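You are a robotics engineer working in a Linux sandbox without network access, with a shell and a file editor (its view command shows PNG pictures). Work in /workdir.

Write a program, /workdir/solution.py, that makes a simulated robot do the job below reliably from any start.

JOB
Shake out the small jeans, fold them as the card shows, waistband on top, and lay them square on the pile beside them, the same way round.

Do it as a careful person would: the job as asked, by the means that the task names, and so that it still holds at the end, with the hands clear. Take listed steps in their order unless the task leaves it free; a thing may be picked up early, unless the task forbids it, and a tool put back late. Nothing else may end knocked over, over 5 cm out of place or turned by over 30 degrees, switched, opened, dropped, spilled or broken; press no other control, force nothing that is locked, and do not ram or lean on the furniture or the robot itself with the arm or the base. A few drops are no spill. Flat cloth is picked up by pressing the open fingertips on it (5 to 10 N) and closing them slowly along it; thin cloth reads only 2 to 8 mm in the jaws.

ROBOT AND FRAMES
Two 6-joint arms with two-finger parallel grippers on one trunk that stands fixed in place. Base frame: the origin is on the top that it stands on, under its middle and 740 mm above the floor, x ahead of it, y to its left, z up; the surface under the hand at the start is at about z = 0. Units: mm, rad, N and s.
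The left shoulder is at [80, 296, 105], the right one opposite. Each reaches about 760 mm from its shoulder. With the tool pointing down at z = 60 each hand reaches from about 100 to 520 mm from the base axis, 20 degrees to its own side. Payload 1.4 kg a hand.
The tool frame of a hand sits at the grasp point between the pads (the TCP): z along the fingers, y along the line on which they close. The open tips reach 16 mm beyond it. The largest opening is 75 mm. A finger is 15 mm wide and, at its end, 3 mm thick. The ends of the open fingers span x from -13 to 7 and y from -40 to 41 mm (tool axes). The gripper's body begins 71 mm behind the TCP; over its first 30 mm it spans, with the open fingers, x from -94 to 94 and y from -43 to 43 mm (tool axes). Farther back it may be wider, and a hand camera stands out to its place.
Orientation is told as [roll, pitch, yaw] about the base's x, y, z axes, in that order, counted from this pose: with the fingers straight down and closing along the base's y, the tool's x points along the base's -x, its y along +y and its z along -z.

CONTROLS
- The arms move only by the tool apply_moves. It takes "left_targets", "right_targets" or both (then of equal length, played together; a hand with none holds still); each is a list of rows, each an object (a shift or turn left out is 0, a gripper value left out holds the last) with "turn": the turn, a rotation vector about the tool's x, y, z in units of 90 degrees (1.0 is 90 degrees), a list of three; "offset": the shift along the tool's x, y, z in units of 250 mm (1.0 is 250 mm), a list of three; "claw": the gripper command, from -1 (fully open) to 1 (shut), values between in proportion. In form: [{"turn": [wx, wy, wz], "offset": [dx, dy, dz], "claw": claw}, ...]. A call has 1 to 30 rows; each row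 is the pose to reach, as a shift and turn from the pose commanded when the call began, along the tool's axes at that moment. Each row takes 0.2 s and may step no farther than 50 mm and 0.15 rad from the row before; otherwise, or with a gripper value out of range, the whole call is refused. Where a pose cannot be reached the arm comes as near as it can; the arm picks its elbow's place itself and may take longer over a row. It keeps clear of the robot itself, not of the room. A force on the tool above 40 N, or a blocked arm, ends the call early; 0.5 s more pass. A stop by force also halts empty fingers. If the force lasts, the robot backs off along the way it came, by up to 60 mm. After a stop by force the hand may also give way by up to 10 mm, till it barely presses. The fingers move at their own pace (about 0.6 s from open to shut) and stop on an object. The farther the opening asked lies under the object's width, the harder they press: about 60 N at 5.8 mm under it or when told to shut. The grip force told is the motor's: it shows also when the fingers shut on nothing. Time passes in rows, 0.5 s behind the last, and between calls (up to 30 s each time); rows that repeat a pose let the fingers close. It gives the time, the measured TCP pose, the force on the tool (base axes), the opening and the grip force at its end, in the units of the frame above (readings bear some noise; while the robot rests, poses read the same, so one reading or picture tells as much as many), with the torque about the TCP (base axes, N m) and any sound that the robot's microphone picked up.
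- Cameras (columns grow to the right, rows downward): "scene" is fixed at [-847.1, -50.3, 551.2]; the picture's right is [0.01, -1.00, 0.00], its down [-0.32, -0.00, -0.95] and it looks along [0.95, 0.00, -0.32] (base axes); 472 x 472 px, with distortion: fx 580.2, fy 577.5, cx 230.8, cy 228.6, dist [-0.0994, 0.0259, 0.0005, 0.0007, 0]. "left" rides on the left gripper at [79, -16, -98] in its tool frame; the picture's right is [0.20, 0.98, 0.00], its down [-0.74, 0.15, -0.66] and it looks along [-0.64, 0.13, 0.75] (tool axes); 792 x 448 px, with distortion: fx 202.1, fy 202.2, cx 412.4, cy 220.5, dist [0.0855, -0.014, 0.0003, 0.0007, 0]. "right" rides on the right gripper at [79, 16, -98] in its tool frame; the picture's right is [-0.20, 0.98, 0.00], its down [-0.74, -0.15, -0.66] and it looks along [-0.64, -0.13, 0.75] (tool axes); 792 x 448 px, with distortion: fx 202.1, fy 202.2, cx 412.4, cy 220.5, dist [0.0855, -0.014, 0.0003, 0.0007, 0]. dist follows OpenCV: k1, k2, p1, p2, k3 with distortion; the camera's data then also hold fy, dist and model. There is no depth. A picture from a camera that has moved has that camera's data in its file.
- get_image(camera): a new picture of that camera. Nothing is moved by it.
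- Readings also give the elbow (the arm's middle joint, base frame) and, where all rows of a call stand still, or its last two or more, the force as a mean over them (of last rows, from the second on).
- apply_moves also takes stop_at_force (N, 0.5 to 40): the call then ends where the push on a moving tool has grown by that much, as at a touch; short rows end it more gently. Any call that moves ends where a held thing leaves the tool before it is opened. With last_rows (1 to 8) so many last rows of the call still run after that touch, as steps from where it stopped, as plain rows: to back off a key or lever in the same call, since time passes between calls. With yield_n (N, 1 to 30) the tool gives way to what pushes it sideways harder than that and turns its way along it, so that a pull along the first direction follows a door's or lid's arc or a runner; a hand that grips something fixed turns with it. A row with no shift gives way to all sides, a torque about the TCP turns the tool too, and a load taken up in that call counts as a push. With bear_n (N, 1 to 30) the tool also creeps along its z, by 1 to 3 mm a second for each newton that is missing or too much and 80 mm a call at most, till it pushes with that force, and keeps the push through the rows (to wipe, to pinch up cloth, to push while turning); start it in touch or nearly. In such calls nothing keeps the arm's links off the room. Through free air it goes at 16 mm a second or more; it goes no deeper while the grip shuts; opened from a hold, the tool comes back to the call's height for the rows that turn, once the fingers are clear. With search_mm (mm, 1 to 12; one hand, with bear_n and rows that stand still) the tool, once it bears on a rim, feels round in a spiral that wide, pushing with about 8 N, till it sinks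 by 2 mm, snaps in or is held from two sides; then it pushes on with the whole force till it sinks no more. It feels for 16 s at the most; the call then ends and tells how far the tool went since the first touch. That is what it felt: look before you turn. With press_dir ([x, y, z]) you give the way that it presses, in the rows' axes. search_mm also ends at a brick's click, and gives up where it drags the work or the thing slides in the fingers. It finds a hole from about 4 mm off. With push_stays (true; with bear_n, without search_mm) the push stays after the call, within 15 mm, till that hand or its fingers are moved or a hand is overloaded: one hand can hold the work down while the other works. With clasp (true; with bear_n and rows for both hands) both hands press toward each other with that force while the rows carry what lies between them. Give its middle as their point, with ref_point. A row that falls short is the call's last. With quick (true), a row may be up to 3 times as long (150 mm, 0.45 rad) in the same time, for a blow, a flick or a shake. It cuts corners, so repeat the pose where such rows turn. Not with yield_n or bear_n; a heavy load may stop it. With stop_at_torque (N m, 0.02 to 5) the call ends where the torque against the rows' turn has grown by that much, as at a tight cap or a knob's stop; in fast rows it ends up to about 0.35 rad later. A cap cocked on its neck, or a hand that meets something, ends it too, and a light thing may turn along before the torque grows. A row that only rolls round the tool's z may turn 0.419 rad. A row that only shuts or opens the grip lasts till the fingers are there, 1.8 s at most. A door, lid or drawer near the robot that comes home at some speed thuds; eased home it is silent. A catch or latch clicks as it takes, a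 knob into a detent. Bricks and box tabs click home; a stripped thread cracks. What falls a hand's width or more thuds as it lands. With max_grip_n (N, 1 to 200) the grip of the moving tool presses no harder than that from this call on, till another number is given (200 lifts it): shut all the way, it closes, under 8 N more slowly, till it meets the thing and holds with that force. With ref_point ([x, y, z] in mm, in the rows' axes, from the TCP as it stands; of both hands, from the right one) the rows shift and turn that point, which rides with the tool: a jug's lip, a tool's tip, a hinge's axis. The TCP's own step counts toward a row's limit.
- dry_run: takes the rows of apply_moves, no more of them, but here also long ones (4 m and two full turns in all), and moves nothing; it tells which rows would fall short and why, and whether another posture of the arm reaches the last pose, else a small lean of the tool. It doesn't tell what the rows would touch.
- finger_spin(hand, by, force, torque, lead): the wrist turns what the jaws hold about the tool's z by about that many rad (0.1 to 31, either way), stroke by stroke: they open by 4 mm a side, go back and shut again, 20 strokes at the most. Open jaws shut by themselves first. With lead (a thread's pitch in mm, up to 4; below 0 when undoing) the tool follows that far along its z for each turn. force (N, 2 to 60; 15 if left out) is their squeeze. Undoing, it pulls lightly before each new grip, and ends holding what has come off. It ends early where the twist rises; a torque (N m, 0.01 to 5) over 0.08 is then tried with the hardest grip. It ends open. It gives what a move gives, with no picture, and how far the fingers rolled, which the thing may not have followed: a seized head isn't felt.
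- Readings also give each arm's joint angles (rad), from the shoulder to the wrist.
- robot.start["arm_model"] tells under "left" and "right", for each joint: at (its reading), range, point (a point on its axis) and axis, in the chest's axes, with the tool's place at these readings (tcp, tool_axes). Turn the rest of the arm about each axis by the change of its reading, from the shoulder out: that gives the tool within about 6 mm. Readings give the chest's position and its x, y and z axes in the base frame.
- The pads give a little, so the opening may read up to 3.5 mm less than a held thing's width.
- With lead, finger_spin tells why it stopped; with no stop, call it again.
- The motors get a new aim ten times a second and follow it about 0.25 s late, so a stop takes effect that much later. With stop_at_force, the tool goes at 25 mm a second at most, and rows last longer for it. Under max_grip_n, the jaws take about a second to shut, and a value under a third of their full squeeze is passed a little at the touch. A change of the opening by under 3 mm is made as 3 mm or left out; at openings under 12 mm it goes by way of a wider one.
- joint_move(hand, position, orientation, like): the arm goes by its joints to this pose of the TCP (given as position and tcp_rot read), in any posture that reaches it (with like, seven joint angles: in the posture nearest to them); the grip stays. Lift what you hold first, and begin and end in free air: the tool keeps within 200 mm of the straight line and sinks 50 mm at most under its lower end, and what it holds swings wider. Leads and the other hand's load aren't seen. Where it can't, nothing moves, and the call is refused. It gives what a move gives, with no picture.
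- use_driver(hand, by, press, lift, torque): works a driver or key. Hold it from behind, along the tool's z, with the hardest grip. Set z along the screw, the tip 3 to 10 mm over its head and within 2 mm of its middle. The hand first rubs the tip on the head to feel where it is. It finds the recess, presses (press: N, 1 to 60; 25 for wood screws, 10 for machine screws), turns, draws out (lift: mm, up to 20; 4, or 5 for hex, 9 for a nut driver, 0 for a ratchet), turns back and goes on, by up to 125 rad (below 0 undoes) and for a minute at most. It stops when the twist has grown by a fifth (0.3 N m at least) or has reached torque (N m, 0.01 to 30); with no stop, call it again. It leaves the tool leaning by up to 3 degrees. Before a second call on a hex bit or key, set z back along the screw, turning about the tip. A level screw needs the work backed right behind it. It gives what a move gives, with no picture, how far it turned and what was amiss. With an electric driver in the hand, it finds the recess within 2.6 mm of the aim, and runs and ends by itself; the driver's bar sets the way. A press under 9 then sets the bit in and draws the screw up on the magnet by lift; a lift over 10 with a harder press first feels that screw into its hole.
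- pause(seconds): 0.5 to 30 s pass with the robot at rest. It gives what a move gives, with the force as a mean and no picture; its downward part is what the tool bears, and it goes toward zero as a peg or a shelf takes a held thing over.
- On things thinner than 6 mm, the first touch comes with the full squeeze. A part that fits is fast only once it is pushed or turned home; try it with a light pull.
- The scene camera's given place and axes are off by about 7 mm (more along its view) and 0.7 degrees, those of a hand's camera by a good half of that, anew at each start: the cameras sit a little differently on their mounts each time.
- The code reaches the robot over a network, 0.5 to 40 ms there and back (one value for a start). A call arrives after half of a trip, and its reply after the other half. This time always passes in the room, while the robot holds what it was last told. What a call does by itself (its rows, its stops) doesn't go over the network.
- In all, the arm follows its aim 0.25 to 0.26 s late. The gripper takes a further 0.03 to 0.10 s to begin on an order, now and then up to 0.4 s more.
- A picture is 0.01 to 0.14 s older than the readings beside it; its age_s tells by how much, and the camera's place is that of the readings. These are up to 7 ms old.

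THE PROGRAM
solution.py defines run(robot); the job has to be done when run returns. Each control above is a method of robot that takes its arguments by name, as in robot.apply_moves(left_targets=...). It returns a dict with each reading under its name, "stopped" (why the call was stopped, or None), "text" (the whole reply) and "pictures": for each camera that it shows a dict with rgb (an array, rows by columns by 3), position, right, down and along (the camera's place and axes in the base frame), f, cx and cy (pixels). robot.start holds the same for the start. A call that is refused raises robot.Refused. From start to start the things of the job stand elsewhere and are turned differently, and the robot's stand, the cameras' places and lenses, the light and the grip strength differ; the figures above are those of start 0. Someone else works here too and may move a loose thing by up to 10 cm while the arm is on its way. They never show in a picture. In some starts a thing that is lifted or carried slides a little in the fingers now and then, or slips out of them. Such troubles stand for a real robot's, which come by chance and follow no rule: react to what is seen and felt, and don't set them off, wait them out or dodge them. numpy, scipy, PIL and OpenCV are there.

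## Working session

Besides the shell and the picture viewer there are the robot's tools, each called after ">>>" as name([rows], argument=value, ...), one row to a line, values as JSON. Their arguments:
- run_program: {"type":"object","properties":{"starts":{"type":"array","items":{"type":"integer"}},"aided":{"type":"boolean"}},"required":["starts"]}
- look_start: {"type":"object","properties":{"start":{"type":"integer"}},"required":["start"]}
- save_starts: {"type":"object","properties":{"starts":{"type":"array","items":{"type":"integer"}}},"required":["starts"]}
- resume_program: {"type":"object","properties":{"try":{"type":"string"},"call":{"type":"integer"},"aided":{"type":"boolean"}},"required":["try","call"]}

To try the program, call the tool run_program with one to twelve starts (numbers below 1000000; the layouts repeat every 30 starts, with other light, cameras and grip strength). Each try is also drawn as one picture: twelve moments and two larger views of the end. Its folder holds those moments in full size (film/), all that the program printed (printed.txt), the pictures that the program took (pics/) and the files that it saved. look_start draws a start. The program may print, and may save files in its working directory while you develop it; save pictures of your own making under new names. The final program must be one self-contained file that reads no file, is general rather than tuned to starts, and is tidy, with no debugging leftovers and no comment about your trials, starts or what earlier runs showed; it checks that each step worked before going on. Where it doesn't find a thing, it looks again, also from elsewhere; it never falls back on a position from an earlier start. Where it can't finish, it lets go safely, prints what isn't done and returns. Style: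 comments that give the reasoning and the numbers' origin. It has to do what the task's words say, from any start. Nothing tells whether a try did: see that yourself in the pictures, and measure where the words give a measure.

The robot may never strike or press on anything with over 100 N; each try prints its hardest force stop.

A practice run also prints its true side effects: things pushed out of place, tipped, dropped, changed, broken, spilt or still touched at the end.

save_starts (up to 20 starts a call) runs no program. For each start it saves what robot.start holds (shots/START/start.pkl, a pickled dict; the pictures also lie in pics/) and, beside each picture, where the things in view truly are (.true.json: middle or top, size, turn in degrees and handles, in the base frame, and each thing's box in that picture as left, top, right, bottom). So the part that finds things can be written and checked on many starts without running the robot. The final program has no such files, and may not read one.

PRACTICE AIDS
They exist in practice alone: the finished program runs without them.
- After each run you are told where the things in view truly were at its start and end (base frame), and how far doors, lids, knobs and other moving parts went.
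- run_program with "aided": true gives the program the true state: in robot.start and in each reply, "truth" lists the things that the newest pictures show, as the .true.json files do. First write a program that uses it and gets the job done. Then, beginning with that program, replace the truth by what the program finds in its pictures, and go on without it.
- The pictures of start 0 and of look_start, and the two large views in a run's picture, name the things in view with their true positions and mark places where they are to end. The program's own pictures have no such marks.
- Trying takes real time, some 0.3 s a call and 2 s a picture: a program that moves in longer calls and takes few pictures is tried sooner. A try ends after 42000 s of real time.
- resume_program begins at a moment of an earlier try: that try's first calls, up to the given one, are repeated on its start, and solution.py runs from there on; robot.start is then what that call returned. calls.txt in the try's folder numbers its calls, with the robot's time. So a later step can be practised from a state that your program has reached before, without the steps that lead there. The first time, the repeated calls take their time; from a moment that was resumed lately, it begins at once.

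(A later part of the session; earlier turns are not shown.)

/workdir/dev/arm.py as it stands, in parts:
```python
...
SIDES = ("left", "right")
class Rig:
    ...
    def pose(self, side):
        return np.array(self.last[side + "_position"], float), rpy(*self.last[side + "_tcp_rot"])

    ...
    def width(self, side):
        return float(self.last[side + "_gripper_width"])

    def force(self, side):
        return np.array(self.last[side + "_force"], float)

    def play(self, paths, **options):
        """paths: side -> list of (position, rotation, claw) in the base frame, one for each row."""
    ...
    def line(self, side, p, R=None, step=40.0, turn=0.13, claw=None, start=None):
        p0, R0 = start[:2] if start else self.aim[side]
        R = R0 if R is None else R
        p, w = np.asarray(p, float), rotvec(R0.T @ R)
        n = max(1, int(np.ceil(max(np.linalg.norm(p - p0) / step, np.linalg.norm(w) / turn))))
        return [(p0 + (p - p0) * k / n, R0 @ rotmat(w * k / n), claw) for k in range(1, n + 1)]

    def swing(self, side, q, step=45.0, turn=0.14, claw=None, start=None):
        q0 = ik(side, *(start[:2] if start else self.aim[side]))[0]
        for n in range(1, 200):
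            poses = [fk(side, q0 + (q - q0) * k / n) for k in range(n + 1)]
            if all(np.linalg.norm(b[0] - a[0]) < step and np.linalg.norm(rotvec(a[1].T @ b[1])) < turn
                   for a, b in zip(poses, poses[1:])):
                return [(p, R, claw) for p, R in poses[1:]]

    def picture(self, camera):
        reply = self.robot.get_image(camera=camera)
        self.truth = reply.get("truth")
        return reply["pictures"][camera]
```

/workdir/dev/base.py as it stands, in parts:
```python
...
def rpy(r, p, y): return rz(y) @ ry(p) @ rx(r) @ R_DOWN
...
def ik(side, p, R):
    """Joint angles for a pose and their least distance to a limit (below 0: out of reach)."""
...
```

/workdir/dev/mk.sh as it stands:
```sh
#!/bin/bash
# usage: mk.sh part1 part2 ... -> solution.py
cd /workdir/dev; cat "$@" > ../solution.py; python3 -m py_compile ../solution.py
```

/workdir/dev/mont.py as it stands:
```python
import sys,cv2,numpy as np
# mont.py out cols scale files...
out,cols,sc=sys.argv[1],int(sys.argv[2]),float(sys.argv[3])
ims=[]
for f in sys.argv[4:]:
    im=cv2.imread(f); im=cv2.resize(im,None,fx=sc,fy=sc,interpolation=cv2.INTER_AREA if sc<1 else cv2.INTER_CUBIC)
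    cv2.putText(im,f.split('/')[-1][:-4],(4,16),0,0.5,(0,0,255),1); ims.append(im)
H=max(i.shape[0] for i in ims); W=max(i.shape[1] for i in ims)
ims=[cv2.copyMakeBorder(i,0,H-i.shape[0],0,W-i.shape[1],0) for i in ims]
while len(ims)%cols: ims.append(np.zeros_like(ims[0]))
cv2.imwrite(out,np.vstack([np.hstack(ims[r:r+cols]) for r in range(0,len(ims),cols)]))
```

View /workdir/tmp/a.png

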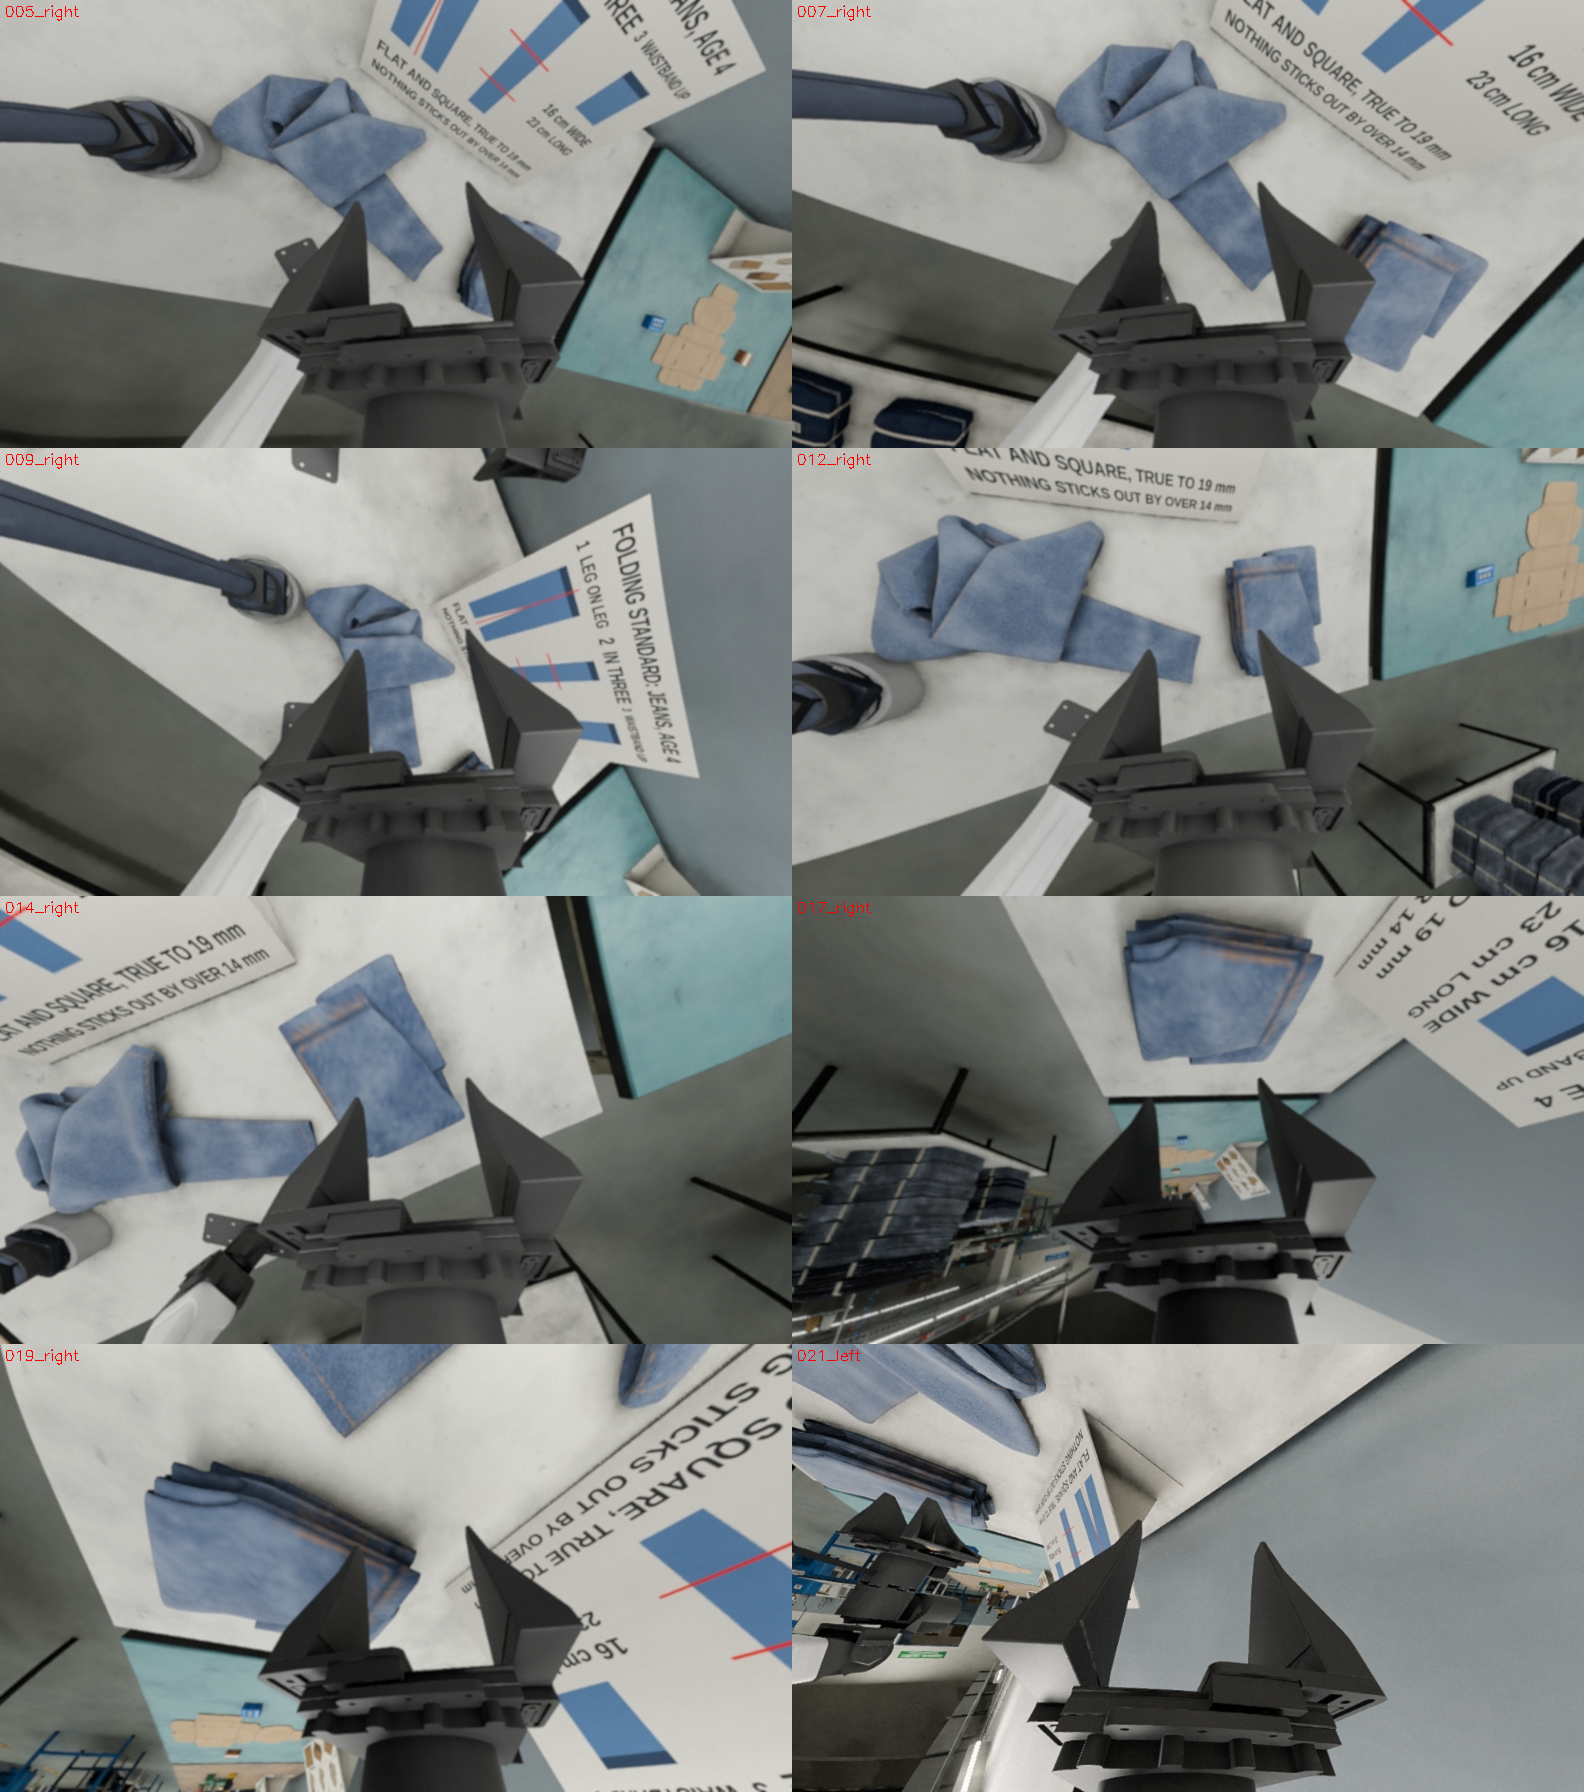

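```bash
cd /workdir; cat > dev/vis.py <<'EOF'

# ---------------------------------------------------------------- camera geometry
def axes_of(pic):
    return np.array([pic["right"], pic["down"], pic["along"]], float)


def project(pic, points):
    c = (np.asarray(points, float) - pic["position"]) @ axes_of(pic).T
    depth = c[..., 2]
    x, y = c[..., 0] / np.maximum(depth, 1e-6), c[..., 1] / np.maximum(depth, 1e-6)
    k1, k2, p1, p2, k3 = pic["dist"]
    r2 = x * x + y * y
    g = 1 + r2 * (k1 + r2 * (k2 + r2 * k3))
    u = pic["f"] * (x * g + 2 * p1 * x * y + p2 * (r2 + 2 * x * x)) + pic["cx"]
    v = pic["fy"] * (y * g + p1 * (r2 + 2 * y * y) + 2 * p2 * x * y) + pic["cy"]
    bad = (depth < 1) | (r2 > 4.4)
    return np.stack([np.where(bad, -1e4, u), np.where(bad, -1e4, v)], -1)


def rays(pic, pixels):
    K = np.array([[pic["f"], 0, pic["cx"]], [0, pic["fy"], pic["cy"]], [0, 0, 1]])
    n = cv2.undistortPointsIter(np.asarray(pixels, float).reshape(-1, 1, 2), K, np.array(pic["dist"], float),
                                None, None, (cv2.TERM_CRITERIA_COUNT, 20, 0)).reshape(-1, 2)
    return np.c_[n, np.ones(len(n))] @ axes_of(pic)


def on_plane(pic, pixels, z):
    d = rays(pic, pixels)
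    return pic["position"] + d * ((z - pic["position"][2]) / d[:, 2])[:, None]
EOF
cat > dev/tools.py <<'EOF'
import sys,json,pickle,glob,os
exec(open('/workdir/dev/base.py').read()); exec(open('/workdir/dev/vis.py').read())
np.set_printoptions(precision=2,suppress=True,linewidth=170)
def load(f):
    d=json.load(open(f[:-4]+'.json')); d={k:(np.array(v) if isinstance(v,list) else v) for k,v in d.items()}
    d['rgb']=cv2.imread(f)[:,:,::-1].copy(); return d
def plan(pic,z=0,x=(-250,750),y=(-750,450),s=1.0,grid=100):
    X,Y=np.meshgrid(np.arange(x[1],x[0],-1/s),np.arange(y[1],y[0],-1/s),indexing='ij')
    uv=project(pic,np.stack([X,Y,np.full_like(X,z)],-1)).astype(np.float32)
    im=cv2.remap(pic['rgb'][:,:,::-1],uv[...,0],uv[...,1],cv2.INTER_CUBIC)
    if grid:
        o=im.copy()
        for gx in range(-1000,1000,grid):
            r=int((x[1]-gx)*s); cv2.line(o,(0,r),(9999,r),(0,255,255),1); cv2.putText(im,str(gx),(2,r-2),0,.4,(0,0,255)); cv2.putText(o,str(gx),(2,r-2),0,.4,(0,0,255))
            c=int((y[1]-gx)*s); cv2.line(o,(c,0),(c,9999),(0,255,255),1); cv2.putText(im,str(gx),(c+2,12),0,.4,(0,0,255)); cv2.putText(o,str(gx),(c+2,12),0,.4,(0,0,255))
        im=cv2.addWeighted(im,.7,o,.3,0)
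    return im
def mark(im,p,x=(-250,750),y=(-750,450),s=1.0,col=(0,0,255),txt=None):
    q=(int((y[1]-p[1])*s),int((x[1]-p[0])*s)); cv2.circle(im,q,3,col,-1)
    if txt: cv2.putText(im,txt,q,0,.45,col)
EOF
python3 - <<'EOF'
exec(open('dev/tools.py').read())
ims=[]
for n in ('005_right','012_right','014_right','026_left'):
    p=load(f'runs/004_start0/pics/{n}.png'); im=plan(p,s=.7)
    for q in [[241.0, -387.0, 9.0], [308.0, -116.0, 5.0], [297.0, -121.0, 8.0], [198.0, -57.0, 2.0],[279,-27],[459,-445]]: mark(im,q,s=.7)
    ims.append(im)
cv2.imwrite('tmp/a.png',np.vstack([np.hstack(ims[:2]),np.hstack(ims[2:])]))
a=cv2.imread('runs/004_start0/pics/009_right.png')[30:340,420:720]; b=cv2.imread('runs/004_start0/pics/014_right.png')[30:280,0:480]
cv2.imwrite('tmp/b.png',np.hstack([cv2.resize(np.rot90(a),(775,750),interpolation=cv2.INTER_CUBIC),cv2.resize(b[:,240:],(720,750),interpolation=cv2.INTER_CUBIC)]))
EOF
```

```text
(no output)
```

View /workdir/tmp/a.png

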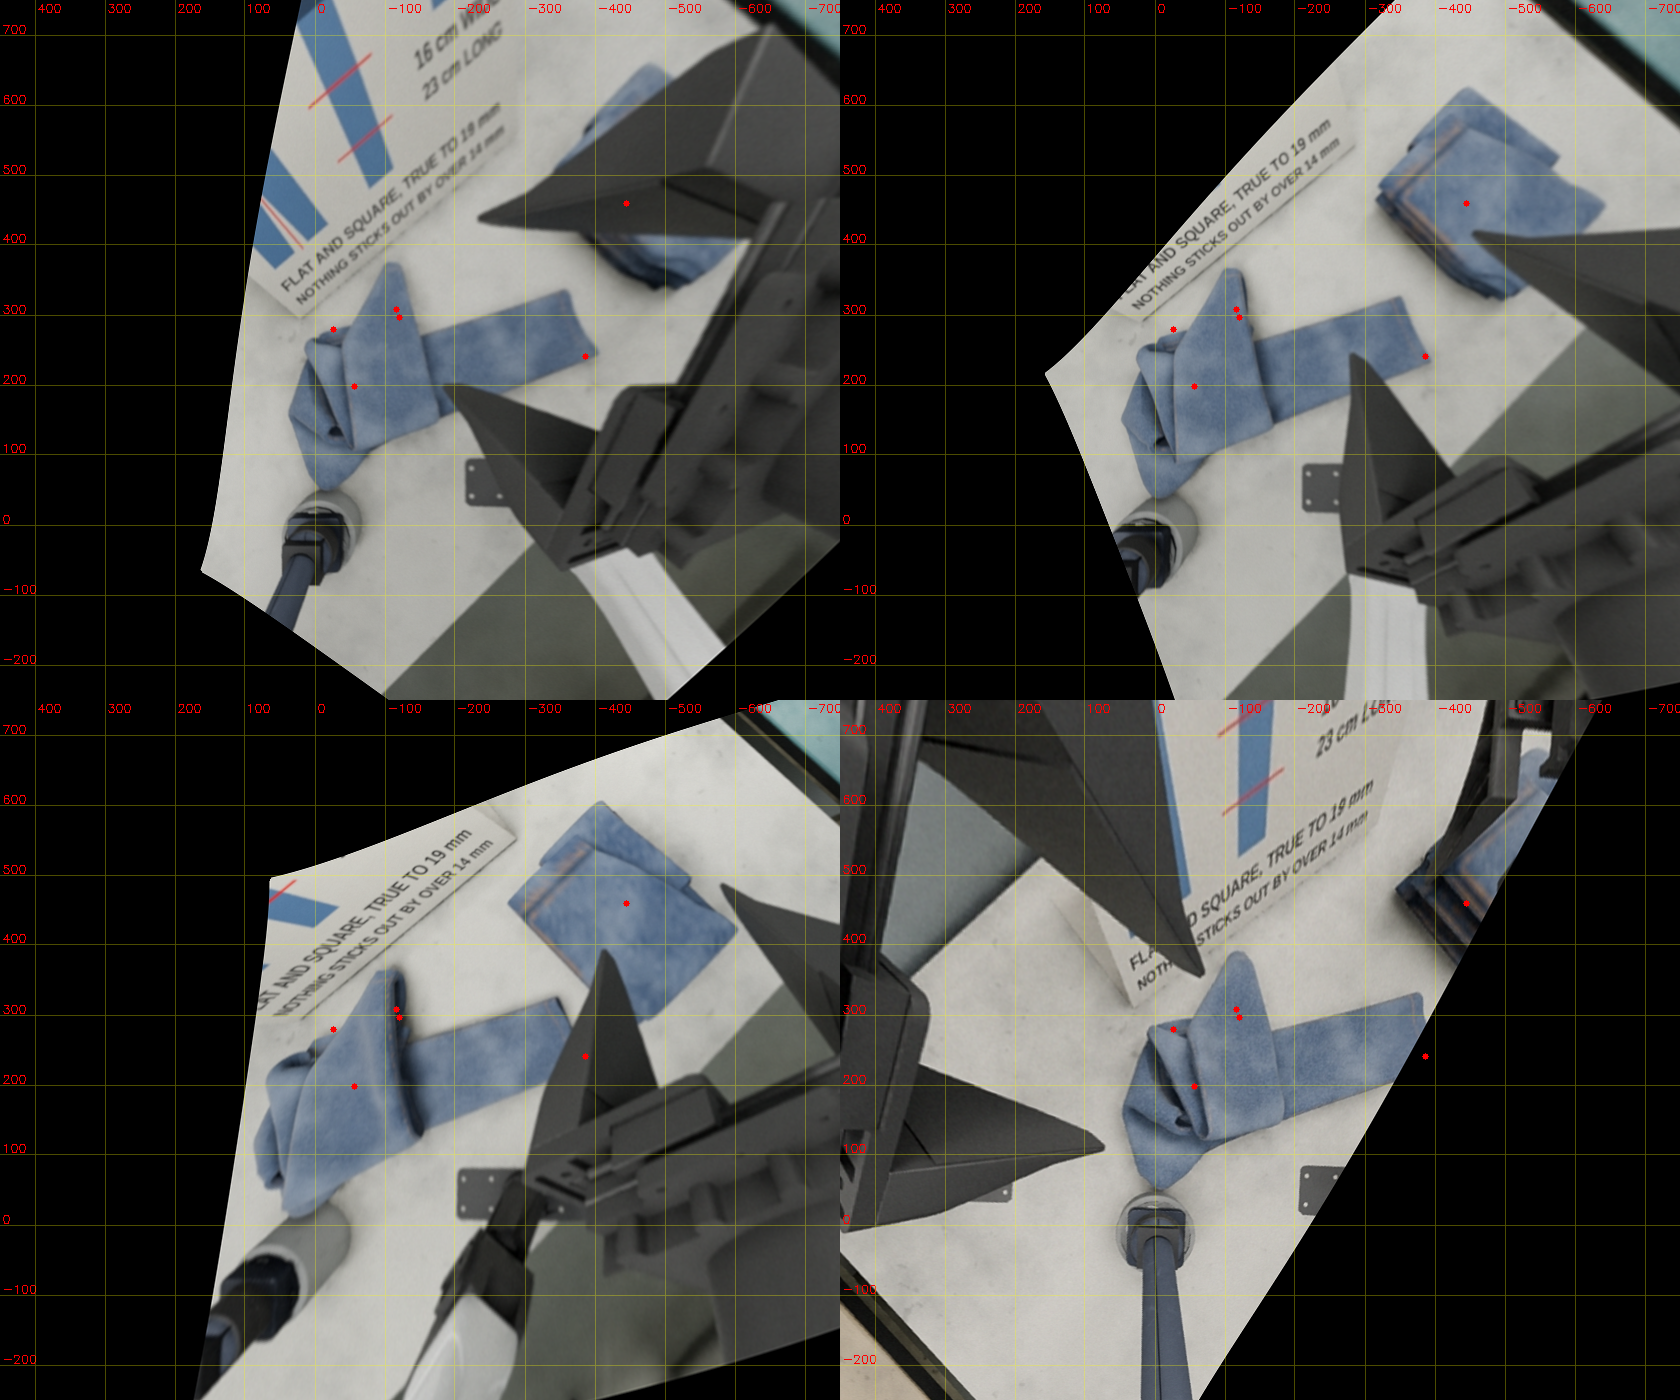

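View /workdir/tmp/b.png

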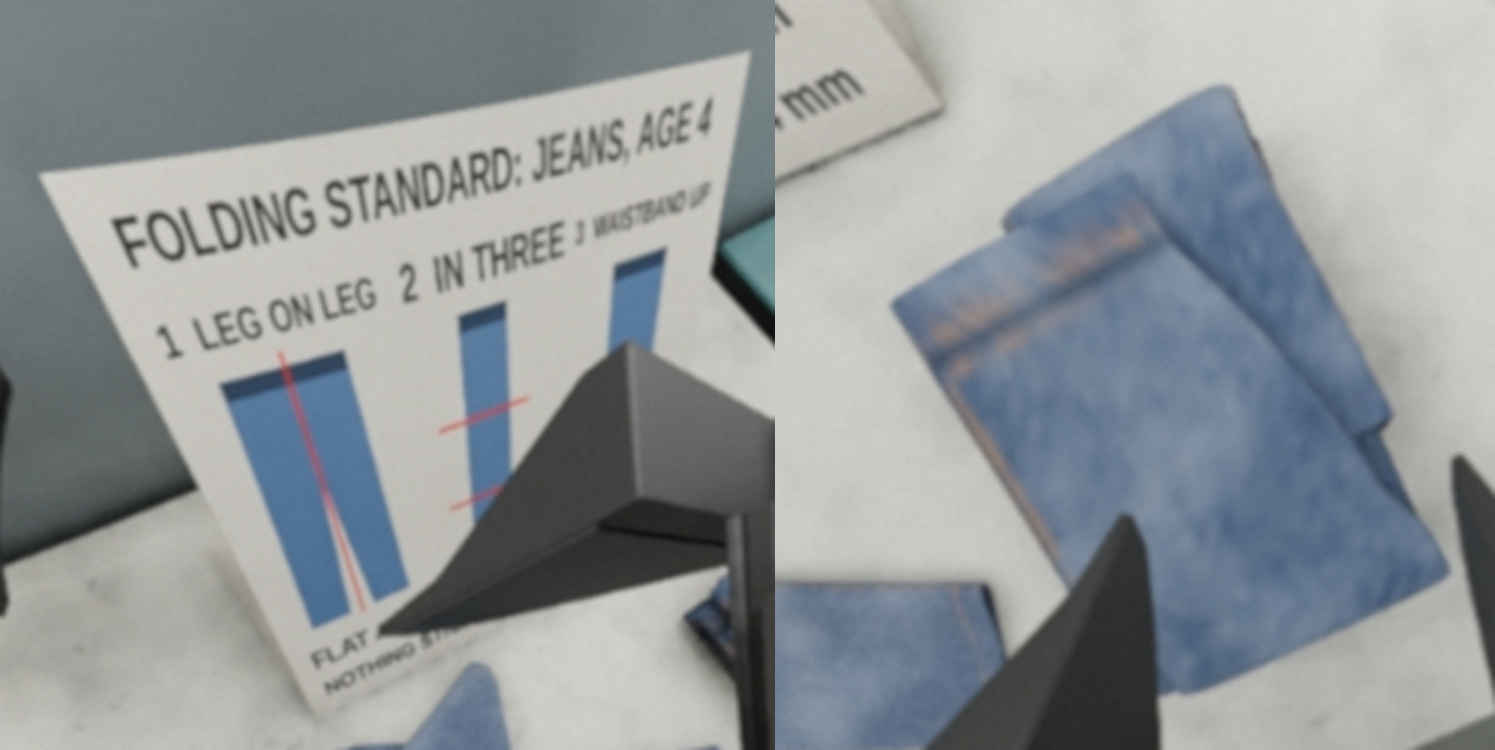

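View /workdir/runs/004_start0/film.png

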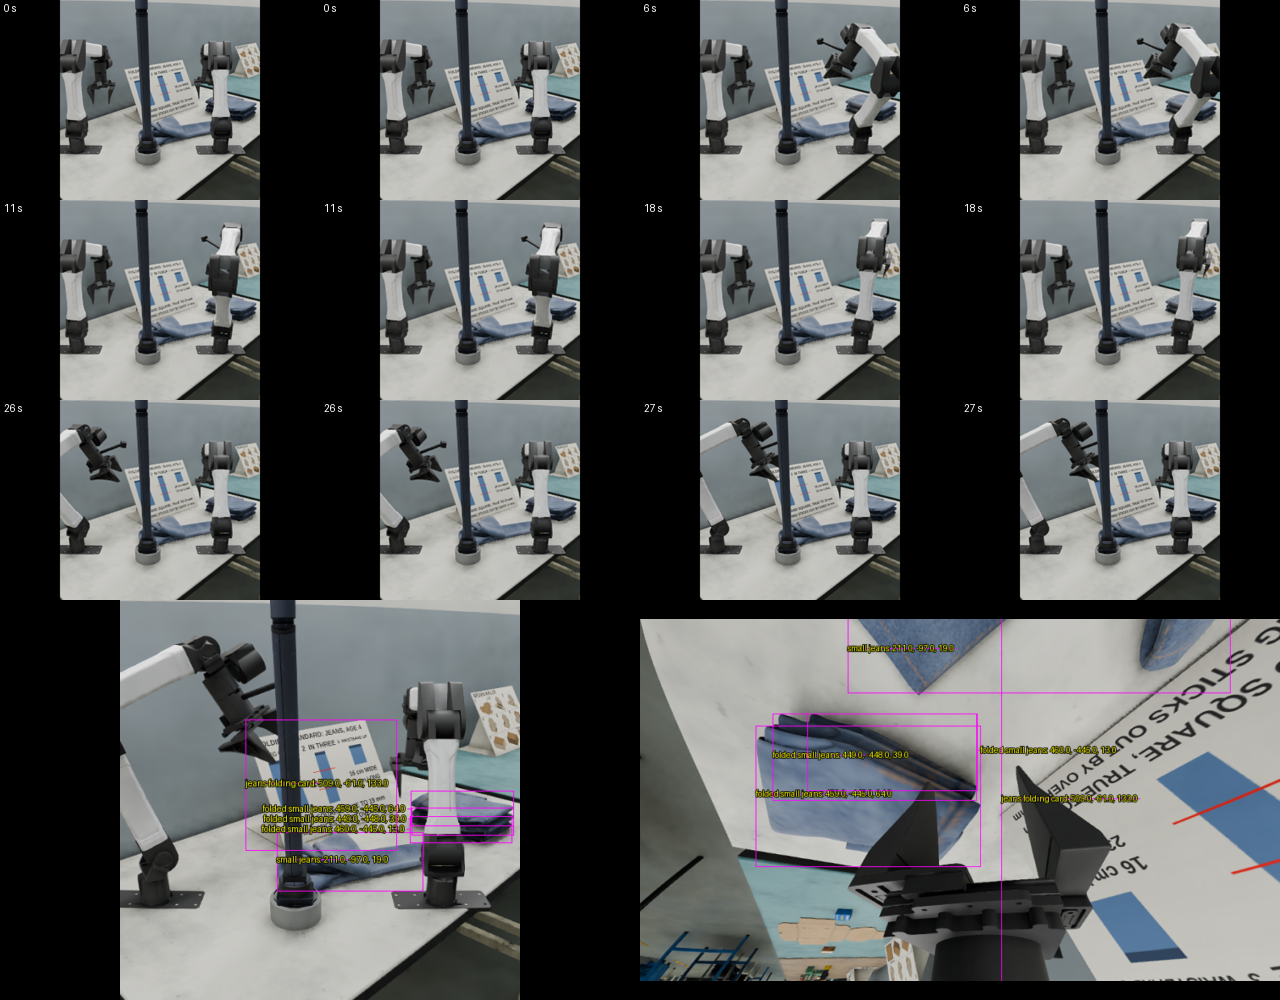

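```bash
cd /workdir
cat > dev/dbg.py <<'EOF'

import time
def show(rig, tag=''):
    L = rig.last
    print(tag, 't', L['t'], 'wall', round(time.time()-T0), *[f"| {s[0]} {np.round(rig.pose(s)[0]).astype(int).tolist()} aim {np.round(rig.aim[s][0]).astype(int).tolist()} F {np.round(rig.force(s),1).tolist()} w {rig.width(s)} g {L[s+'_grip_force']}" for s in SIDES])
def truth(rig):
    for t in rig.truth or []:
        if t['name']=='small jeans': print('   truth', {k:t[k] for k in t if k not in('name','box','corners')}); return t
def snap(rig, *cams):
    out=[rig.picture(c) for c in cams]; truth(rig); return out
T0=time.time()
EOF
cat > dev/e2.py <<'EOF'

def run(robot):
    rig = Rig(robot)
    def go(side, q):
        path = rig.swing(side, np.array(q)); rig.play({side: path})
    go('left', [-0.3, -0.547, 0.134, -0.095, 0, 0])
    go('left', [-1.0, -0.3, -0.1, -0.095, 0.241, -1.99])
    R = rpy(0,0,0.2)
    p = np.array([225,-305,0.])
    rig.play({'right': rig.line('right', p+[0,0,50], R)}); show(rig,'above'); snap(rig,'right')
    rig.play({'right': rig.line('right', p+[0,0,30], R)}); show(rig,'near')
    rig.play({'right': [(*rig.aim['right'],None)]*8}, bear_n=7); show(rig,'bear'); print(rig.last['text'])
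    rig.aim['right']=rig.pose('right')
    snap(rig,'right','scene')
    rig.play({'right': [(*rig.aim['right'],c) for c in np.r_[np.linspace(-1,1,12),1,1]]}, bear_n=7); show(rig,'closed'); print(rig.last['text'])
    rig.aim['right']=rig.pose('right')
    snap(rig,'right','scene')
    rig.play({'right': rig.line('right', p+[0,0,120], R, step=25)}); show(rig,'up')
    snap(rig,'right','scene','left')
    rig.play({'right': rig.swing('right', ik('right',[330,-280,330],rpy(0,-1.0,0))[0], step=30)}); show(rig,'up2')
    snap(rig,'scene','left')
    rig.play({'right': rig.swing('right', ik('right',[300,-250,520],rpy(0,-1.57,0.2))[0], step=30)}); show(rig,'up3')
    snap(rig,'scene','left')
    rig.play({'right': rig.swing('right', ik('right',[280,-250,640],rpy(0,-2.1,0.2))[0], step=30)}); show(rig,'up4')
    snap(rig,'scene','left','right')
EOF
dev/mk.sh base.py arm.py vis.py dbg.py e2.py
```

```text
(no output)
```

>>> run_program(starts=[17], aided=true)

```text
start 17: the program ran to its end; ended at 27 s after 25 calls; force stops 0; side effects: kid jeans is still touched; picture: runs/005_start17/film.png
truly, at the start (base frame, mm): small jeans middle [213.0, -70.0, 19.0], its own corners (two of the hem, then the upper outer ends) [[182.0, -359.0, 10.0], [305.0, -108.0, 5.0], [293.0, -111.0, 8.0], [209.0, -27.0, 2.0]], the middle of its top edge [294.0, -16.0, 3.0], 39% lying open; folded small jeans middle [494.0, -481.0, 64.0], turned -45.0 degrees; folded small jeans middle [484.0, -484.0, 39.0], turned -44.0 degrees; folded small jeans middle [495.0, -481.0, 13.0], turned -46.0 degrees; jeans folding card middle [514.0, -49.0, 133.0], turned -52.0 degrees
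truly, at the end (base frame, mm): small jeans middle [335.0, -204.0, 212.0], its own corners (two of the hem, then the upper outer ends) [[316.0, -279.0, 581.0], [385.0, -145.0, 1.0], [354.0, -209.0, 1.0], [320.0, -265.0, 68.0]], the middle of its top edge [268.0, -194.0, 50.0], 17% lying open; jeans folding card middle [514.0, -49.0, 133.0], turned -52.0 degrees
, 0.852]
left_force: [-0.3, 0.4, -1.0]
left_mean force: [-0.03, 0.43, -0.58]
left_wrist_torque: [0.02, 0.02, 0.0]
left_gripper_width: 75.0
left_grip_force: 0.1
left_joint angles: [0.998, -0.3, 0.0, 1.478, 1.471, 1.337, 1.986]
left_elbow: [27.8, 349.0, 357.1]
right_position: [225.5, -304.9, 18.1]
right_tcp_rot: [0.003, -0.001, 0.197]
right_force: [0.1, 0.8, 8.2]
right_mean force: [0.18, 0.14, 7.67]
right_wrist_torque: [-0.01, -0.01, -0.01]
right_gripper_width: 8.4
right_grip_force: 27.5
right_joint angles: [0.014, -0.152, 0.0, 2.403, 0.89, 1.567, -0.183]
right_elbow: [39.9, -300.0, 366.2]
right joints allow a turn about the tool's z of: [0.0, -1.92]
chest position: [0.1, -0.0, 105.0]
chest axes: [[1.0, 0.0, 0.0001], [0.0, 1.0, -0.0001], [-0.0001, 0.0001, 1.0]]
   truth {'centre': [215.0, -88.0, 18.0], 'top_z': 72.0, 'own_corners': [[206.0, -350.0, 7.0], [313.0, -117.0, 5.0], [302.0, -121.0, 8.0], [211.0, -43.0, 2.0]], 'lies_open': 0.37, 'neck': [295.0, -25.0, 4.0]}
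up t 19.9 wall 113 | l [140, 32, 315] aim [138, 33, 318] F [0.2, 0.2, -0.5] w 75.0 g 0.1 | r [224, -305, 110] aim [225, -305, 120] F [-0.9, 0.4, -1.4] w 8.4 g 26.6
   truth {'centre': [216.0, -104.0, 30.0], 'top_z': 123.0, 'own_corners': [[197.0, -348.0, 90.0], [317.0, -133.0, 5.0], [305.0, -138.0, 8.0], [212.0, -62.0, 2.0]], 'lies_open': 0.35, 'neck': [295.0, -42.0, 4.0]}
up2 t 22.8 wall 138 | l [140, 32, 315] aim [138, 33, 318] F [0.7, 0.2, -0.1] w 75.0 g 0.1 | r [326, -280, 312] aim [330, -280, 330] F [0.3, -0.3, -0.1] w 8.1 g 25.9
   truth {'centre': [280.0, -171.0, 78.0], 'top_z': 344.0, 'own_corners': [[311.0, -315.0, 268.0], [385.0, -120.0, 8.0], [382.0, -126.0, 10.0], [265.0, -138.0, 2.0]], 'lies_open': 0.29, 'neck': [308.0, -64.0, 4.0]}
up3 t 24.8 wall 156 | l [140, 32, 315] aim [138, 33, 318] F [-0.3, 0.3, -0.4] w 75.0 g 0.1 | r [301, -249, 500] aim [300, -250, 520] F [-0.5, 0.0, -3.1] w 8.1 g 25.6
   truth {'centre': [307.0, -176.0, 150.0], 'top_z': 547.0, 'own_corners': [[310.0, -284.0, 458.0], [388.0, -112.0, 14.0], [388.0, -108.0, 9.0], [291.0, -161.0, 2.0]], 'lies_open': 0.18, 'neck': [295.0, -75.0, 4.0]}
up4 t 26.7 wall 172 | l [140, 32, 315] aim [138, 33, 318] F [-0.1, 0.6, -0.7] w 75.0 g 0.1 | r [290, -246, 615] aim [280, -250, 640] F [0.4, 0.2, -1.1] w 8.1 g 25.7
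   truth {'centre': [335.0, -203.0, 212.0], 'top_z': 669.0, 'own_corners': [[316.0, -279.0, 581.0], [385.0, -145.0, 1.0], [354.0, -209.0, 1.0], [319.0, -265.0, 68.0]], 'lies_open': 0.17, 'neck': [268.0, -193.0, 50.0]}
```

```bash
cd /workdir; grep -v '^left_\|^right_\|^chest\|^right j\|^left j' runs/005_start17/printed.txt | cut -c1-220 | head -20; python3 dev/mont.py tmp/a.png 3 1 $(ls runs/005_start17/pics/*scene.png | grep -v 000_ );  python3 dev/mont.py tmp/b.png 2 1 $(ls runs/005_start17/pics/*right.png | grep -v 000_ | head -4 ) $(ls runs/005_start17/pics/*left.png | tail -2 )
```

```text
above t 5.9 wall 4 | l [140, 32, 315] aim [138, 33, 318] F [-0.1, 0.5, -1.1] w 75.0 g 0.0 | r [226, -306, 50] aim [225, -305, 50] F [0.8, -0.3, 0.2] w 75.0 g 0.0
   truth {'centre': [213.0, -70.0, 19.0], 'top_z': 74.0, 'own_corners': [[182.0, -359.0, 10.0], [305.0, -108.0, 5.0], [293.0, -111.0, 8.0], [209.0, -27.0, 2.0]], 'lies_open': 0.39, 'neck': [294.0, -16.0, 3.0]}
near t 6.7 wall 6 | l [140, 32, 315] aim [138, 33, 318] F [-1.5, 0.6, -2.1] w 75.0 g 0.1 | r [226, -305, 31] aim [225, -305, 30] F [-0.2, -0.5, 0.4] w 75.0 g 0.0
bear t 8.2 wall 10 | l [140, 32, 315] aim [138, 33, 318] F [-0.4, 1.1, -0.6] w 75.0 g 0.0 | r [226, -306, 19] aim [225, -305, 30] F [-0.2, -1.1, 1.4] w 75.0 g 0.1
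t: 8.2
right hand out of reach, approached as far as the arm can: row 5 (row 5: the arm would meet the robot's body; short by 0.0 mm and 0.0 rad)
   truth {'centre': [213.0, -70.0, 19.0], 'top_z': 74.0, 'own_corners': [[182.0, -359.0, 10.0], [305.0, -108.0, 5.0], [293.0, -111.0, 8.0], [209.0, -27.0, 2.0]], 'lies_open': 0.39, 'neck': [294.0, -16.0, 3.0]}
closed t 18.3 wall 98 | l [140, 32, 315] aim [138, 33, 318] F [-0.3, 0.4, -1.0] w 75.0 g 0.1 | r [226, -305, 18] aim [226, -306, 19] F [0.1, 0.8, 8.2] w 8.4 g 27.5
t: 18.3
   truth {'centre': [215.0, -88.0, 18.0], 'top_z': 72.0, 'own_corners': [[206.0, -350.0, 7.0], [313.0, -117.0, 5.0], [302.0, -121.0, 8.0], [211.0, -43.0, 2.0]], 'lies_open': 0.37, 'neck': [295.0, -25.0, 4.0]}
up t 19.9 wall 113 | l [140, 32, 315] aim [138, 33, 318] F [0.2, 0.2, -0.5] w 75.0 g 0.1 | r [224, -305, 110] aim [225, -305, 120] F [-0.9, 0.4, -1.4] w 8.4 g 26.6
   truth {'centre': [216.0, -104.0, 30.0], 'top_z': 123.0, 'own_corners': [[197.0, -348.0, 90.0], [317.0, -133.0, 5.0], [305.0, -138.0, 8.0], [212.0, -62.0, 2.0]], 'lies_open': 0.35, 'neck': [295.0, -42.0, 4.0]}
up2 t 22.8 wall 138 | l [140, 32, 315] aim [138, 33, 318] F [0.7, 0.2, -0.1] w 75.0 g 0.1 | r [326, -280, 312] aim [330, -280, 330] F [0.3, -0.3, -0.1] w 8.1 g 25.9
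   truth {'centre': [280.0, -171.0, 78.0], 'top_z': 344.0, 'own_corners': [[311.0, -315.0, 268.0], [385.0, -120.0, 8.0], [382.0, -126.0, 10.0], [265.0, -138.0, 2.0]], 'lies_open': 0.29, 'neck': [308.0, -64.0, 4.0]}
up3 t 24.8 wall 156 | l [140, 32, 315] aim [138, 33, 318] F [-0.3, 0.3, -0.4] w 75.0 g 0.1 | r [301, -249, 500] aim [300, -250, 520] F [-0.5, 0.0, -3.1] w 8.1 g 25.6
   truth {'centre': [307.0, -176.0, 150.0], 'top_z': 547.0, 'own_corners': [[310.0, -284.0, 458.0], [388.0, -112.0, 14.0], [388.0, -108.0, 9.0], [291.0, -161.0, 2.0]], 'lies_open': 0.18, 'neck': [295.0, -75.0, 4.0]}
up4 t 26.7 wall 172 | l [140, 32, 315] aim [138, 33, 318] F [-0.1, 0.6, -0.7] w 75.0 g 0.1 | r [290, -246, 615] aim [280, -250, 640] F [0.4, 0.2, -1.1] w 8.1 g 25.7
   truth {'centre': [335.0, -203.0, 212.0], 'top_z': 669.0, 'own_corners': [[316.0, -279.0, 581.0], [385.0, -145.0, 1.0], [354.0, -209.0, 1.0], [319.0, -265.0, 68.0]], 'lies_open': 0.17, 'neck': [268.0, -193.0, 50.0]}
```

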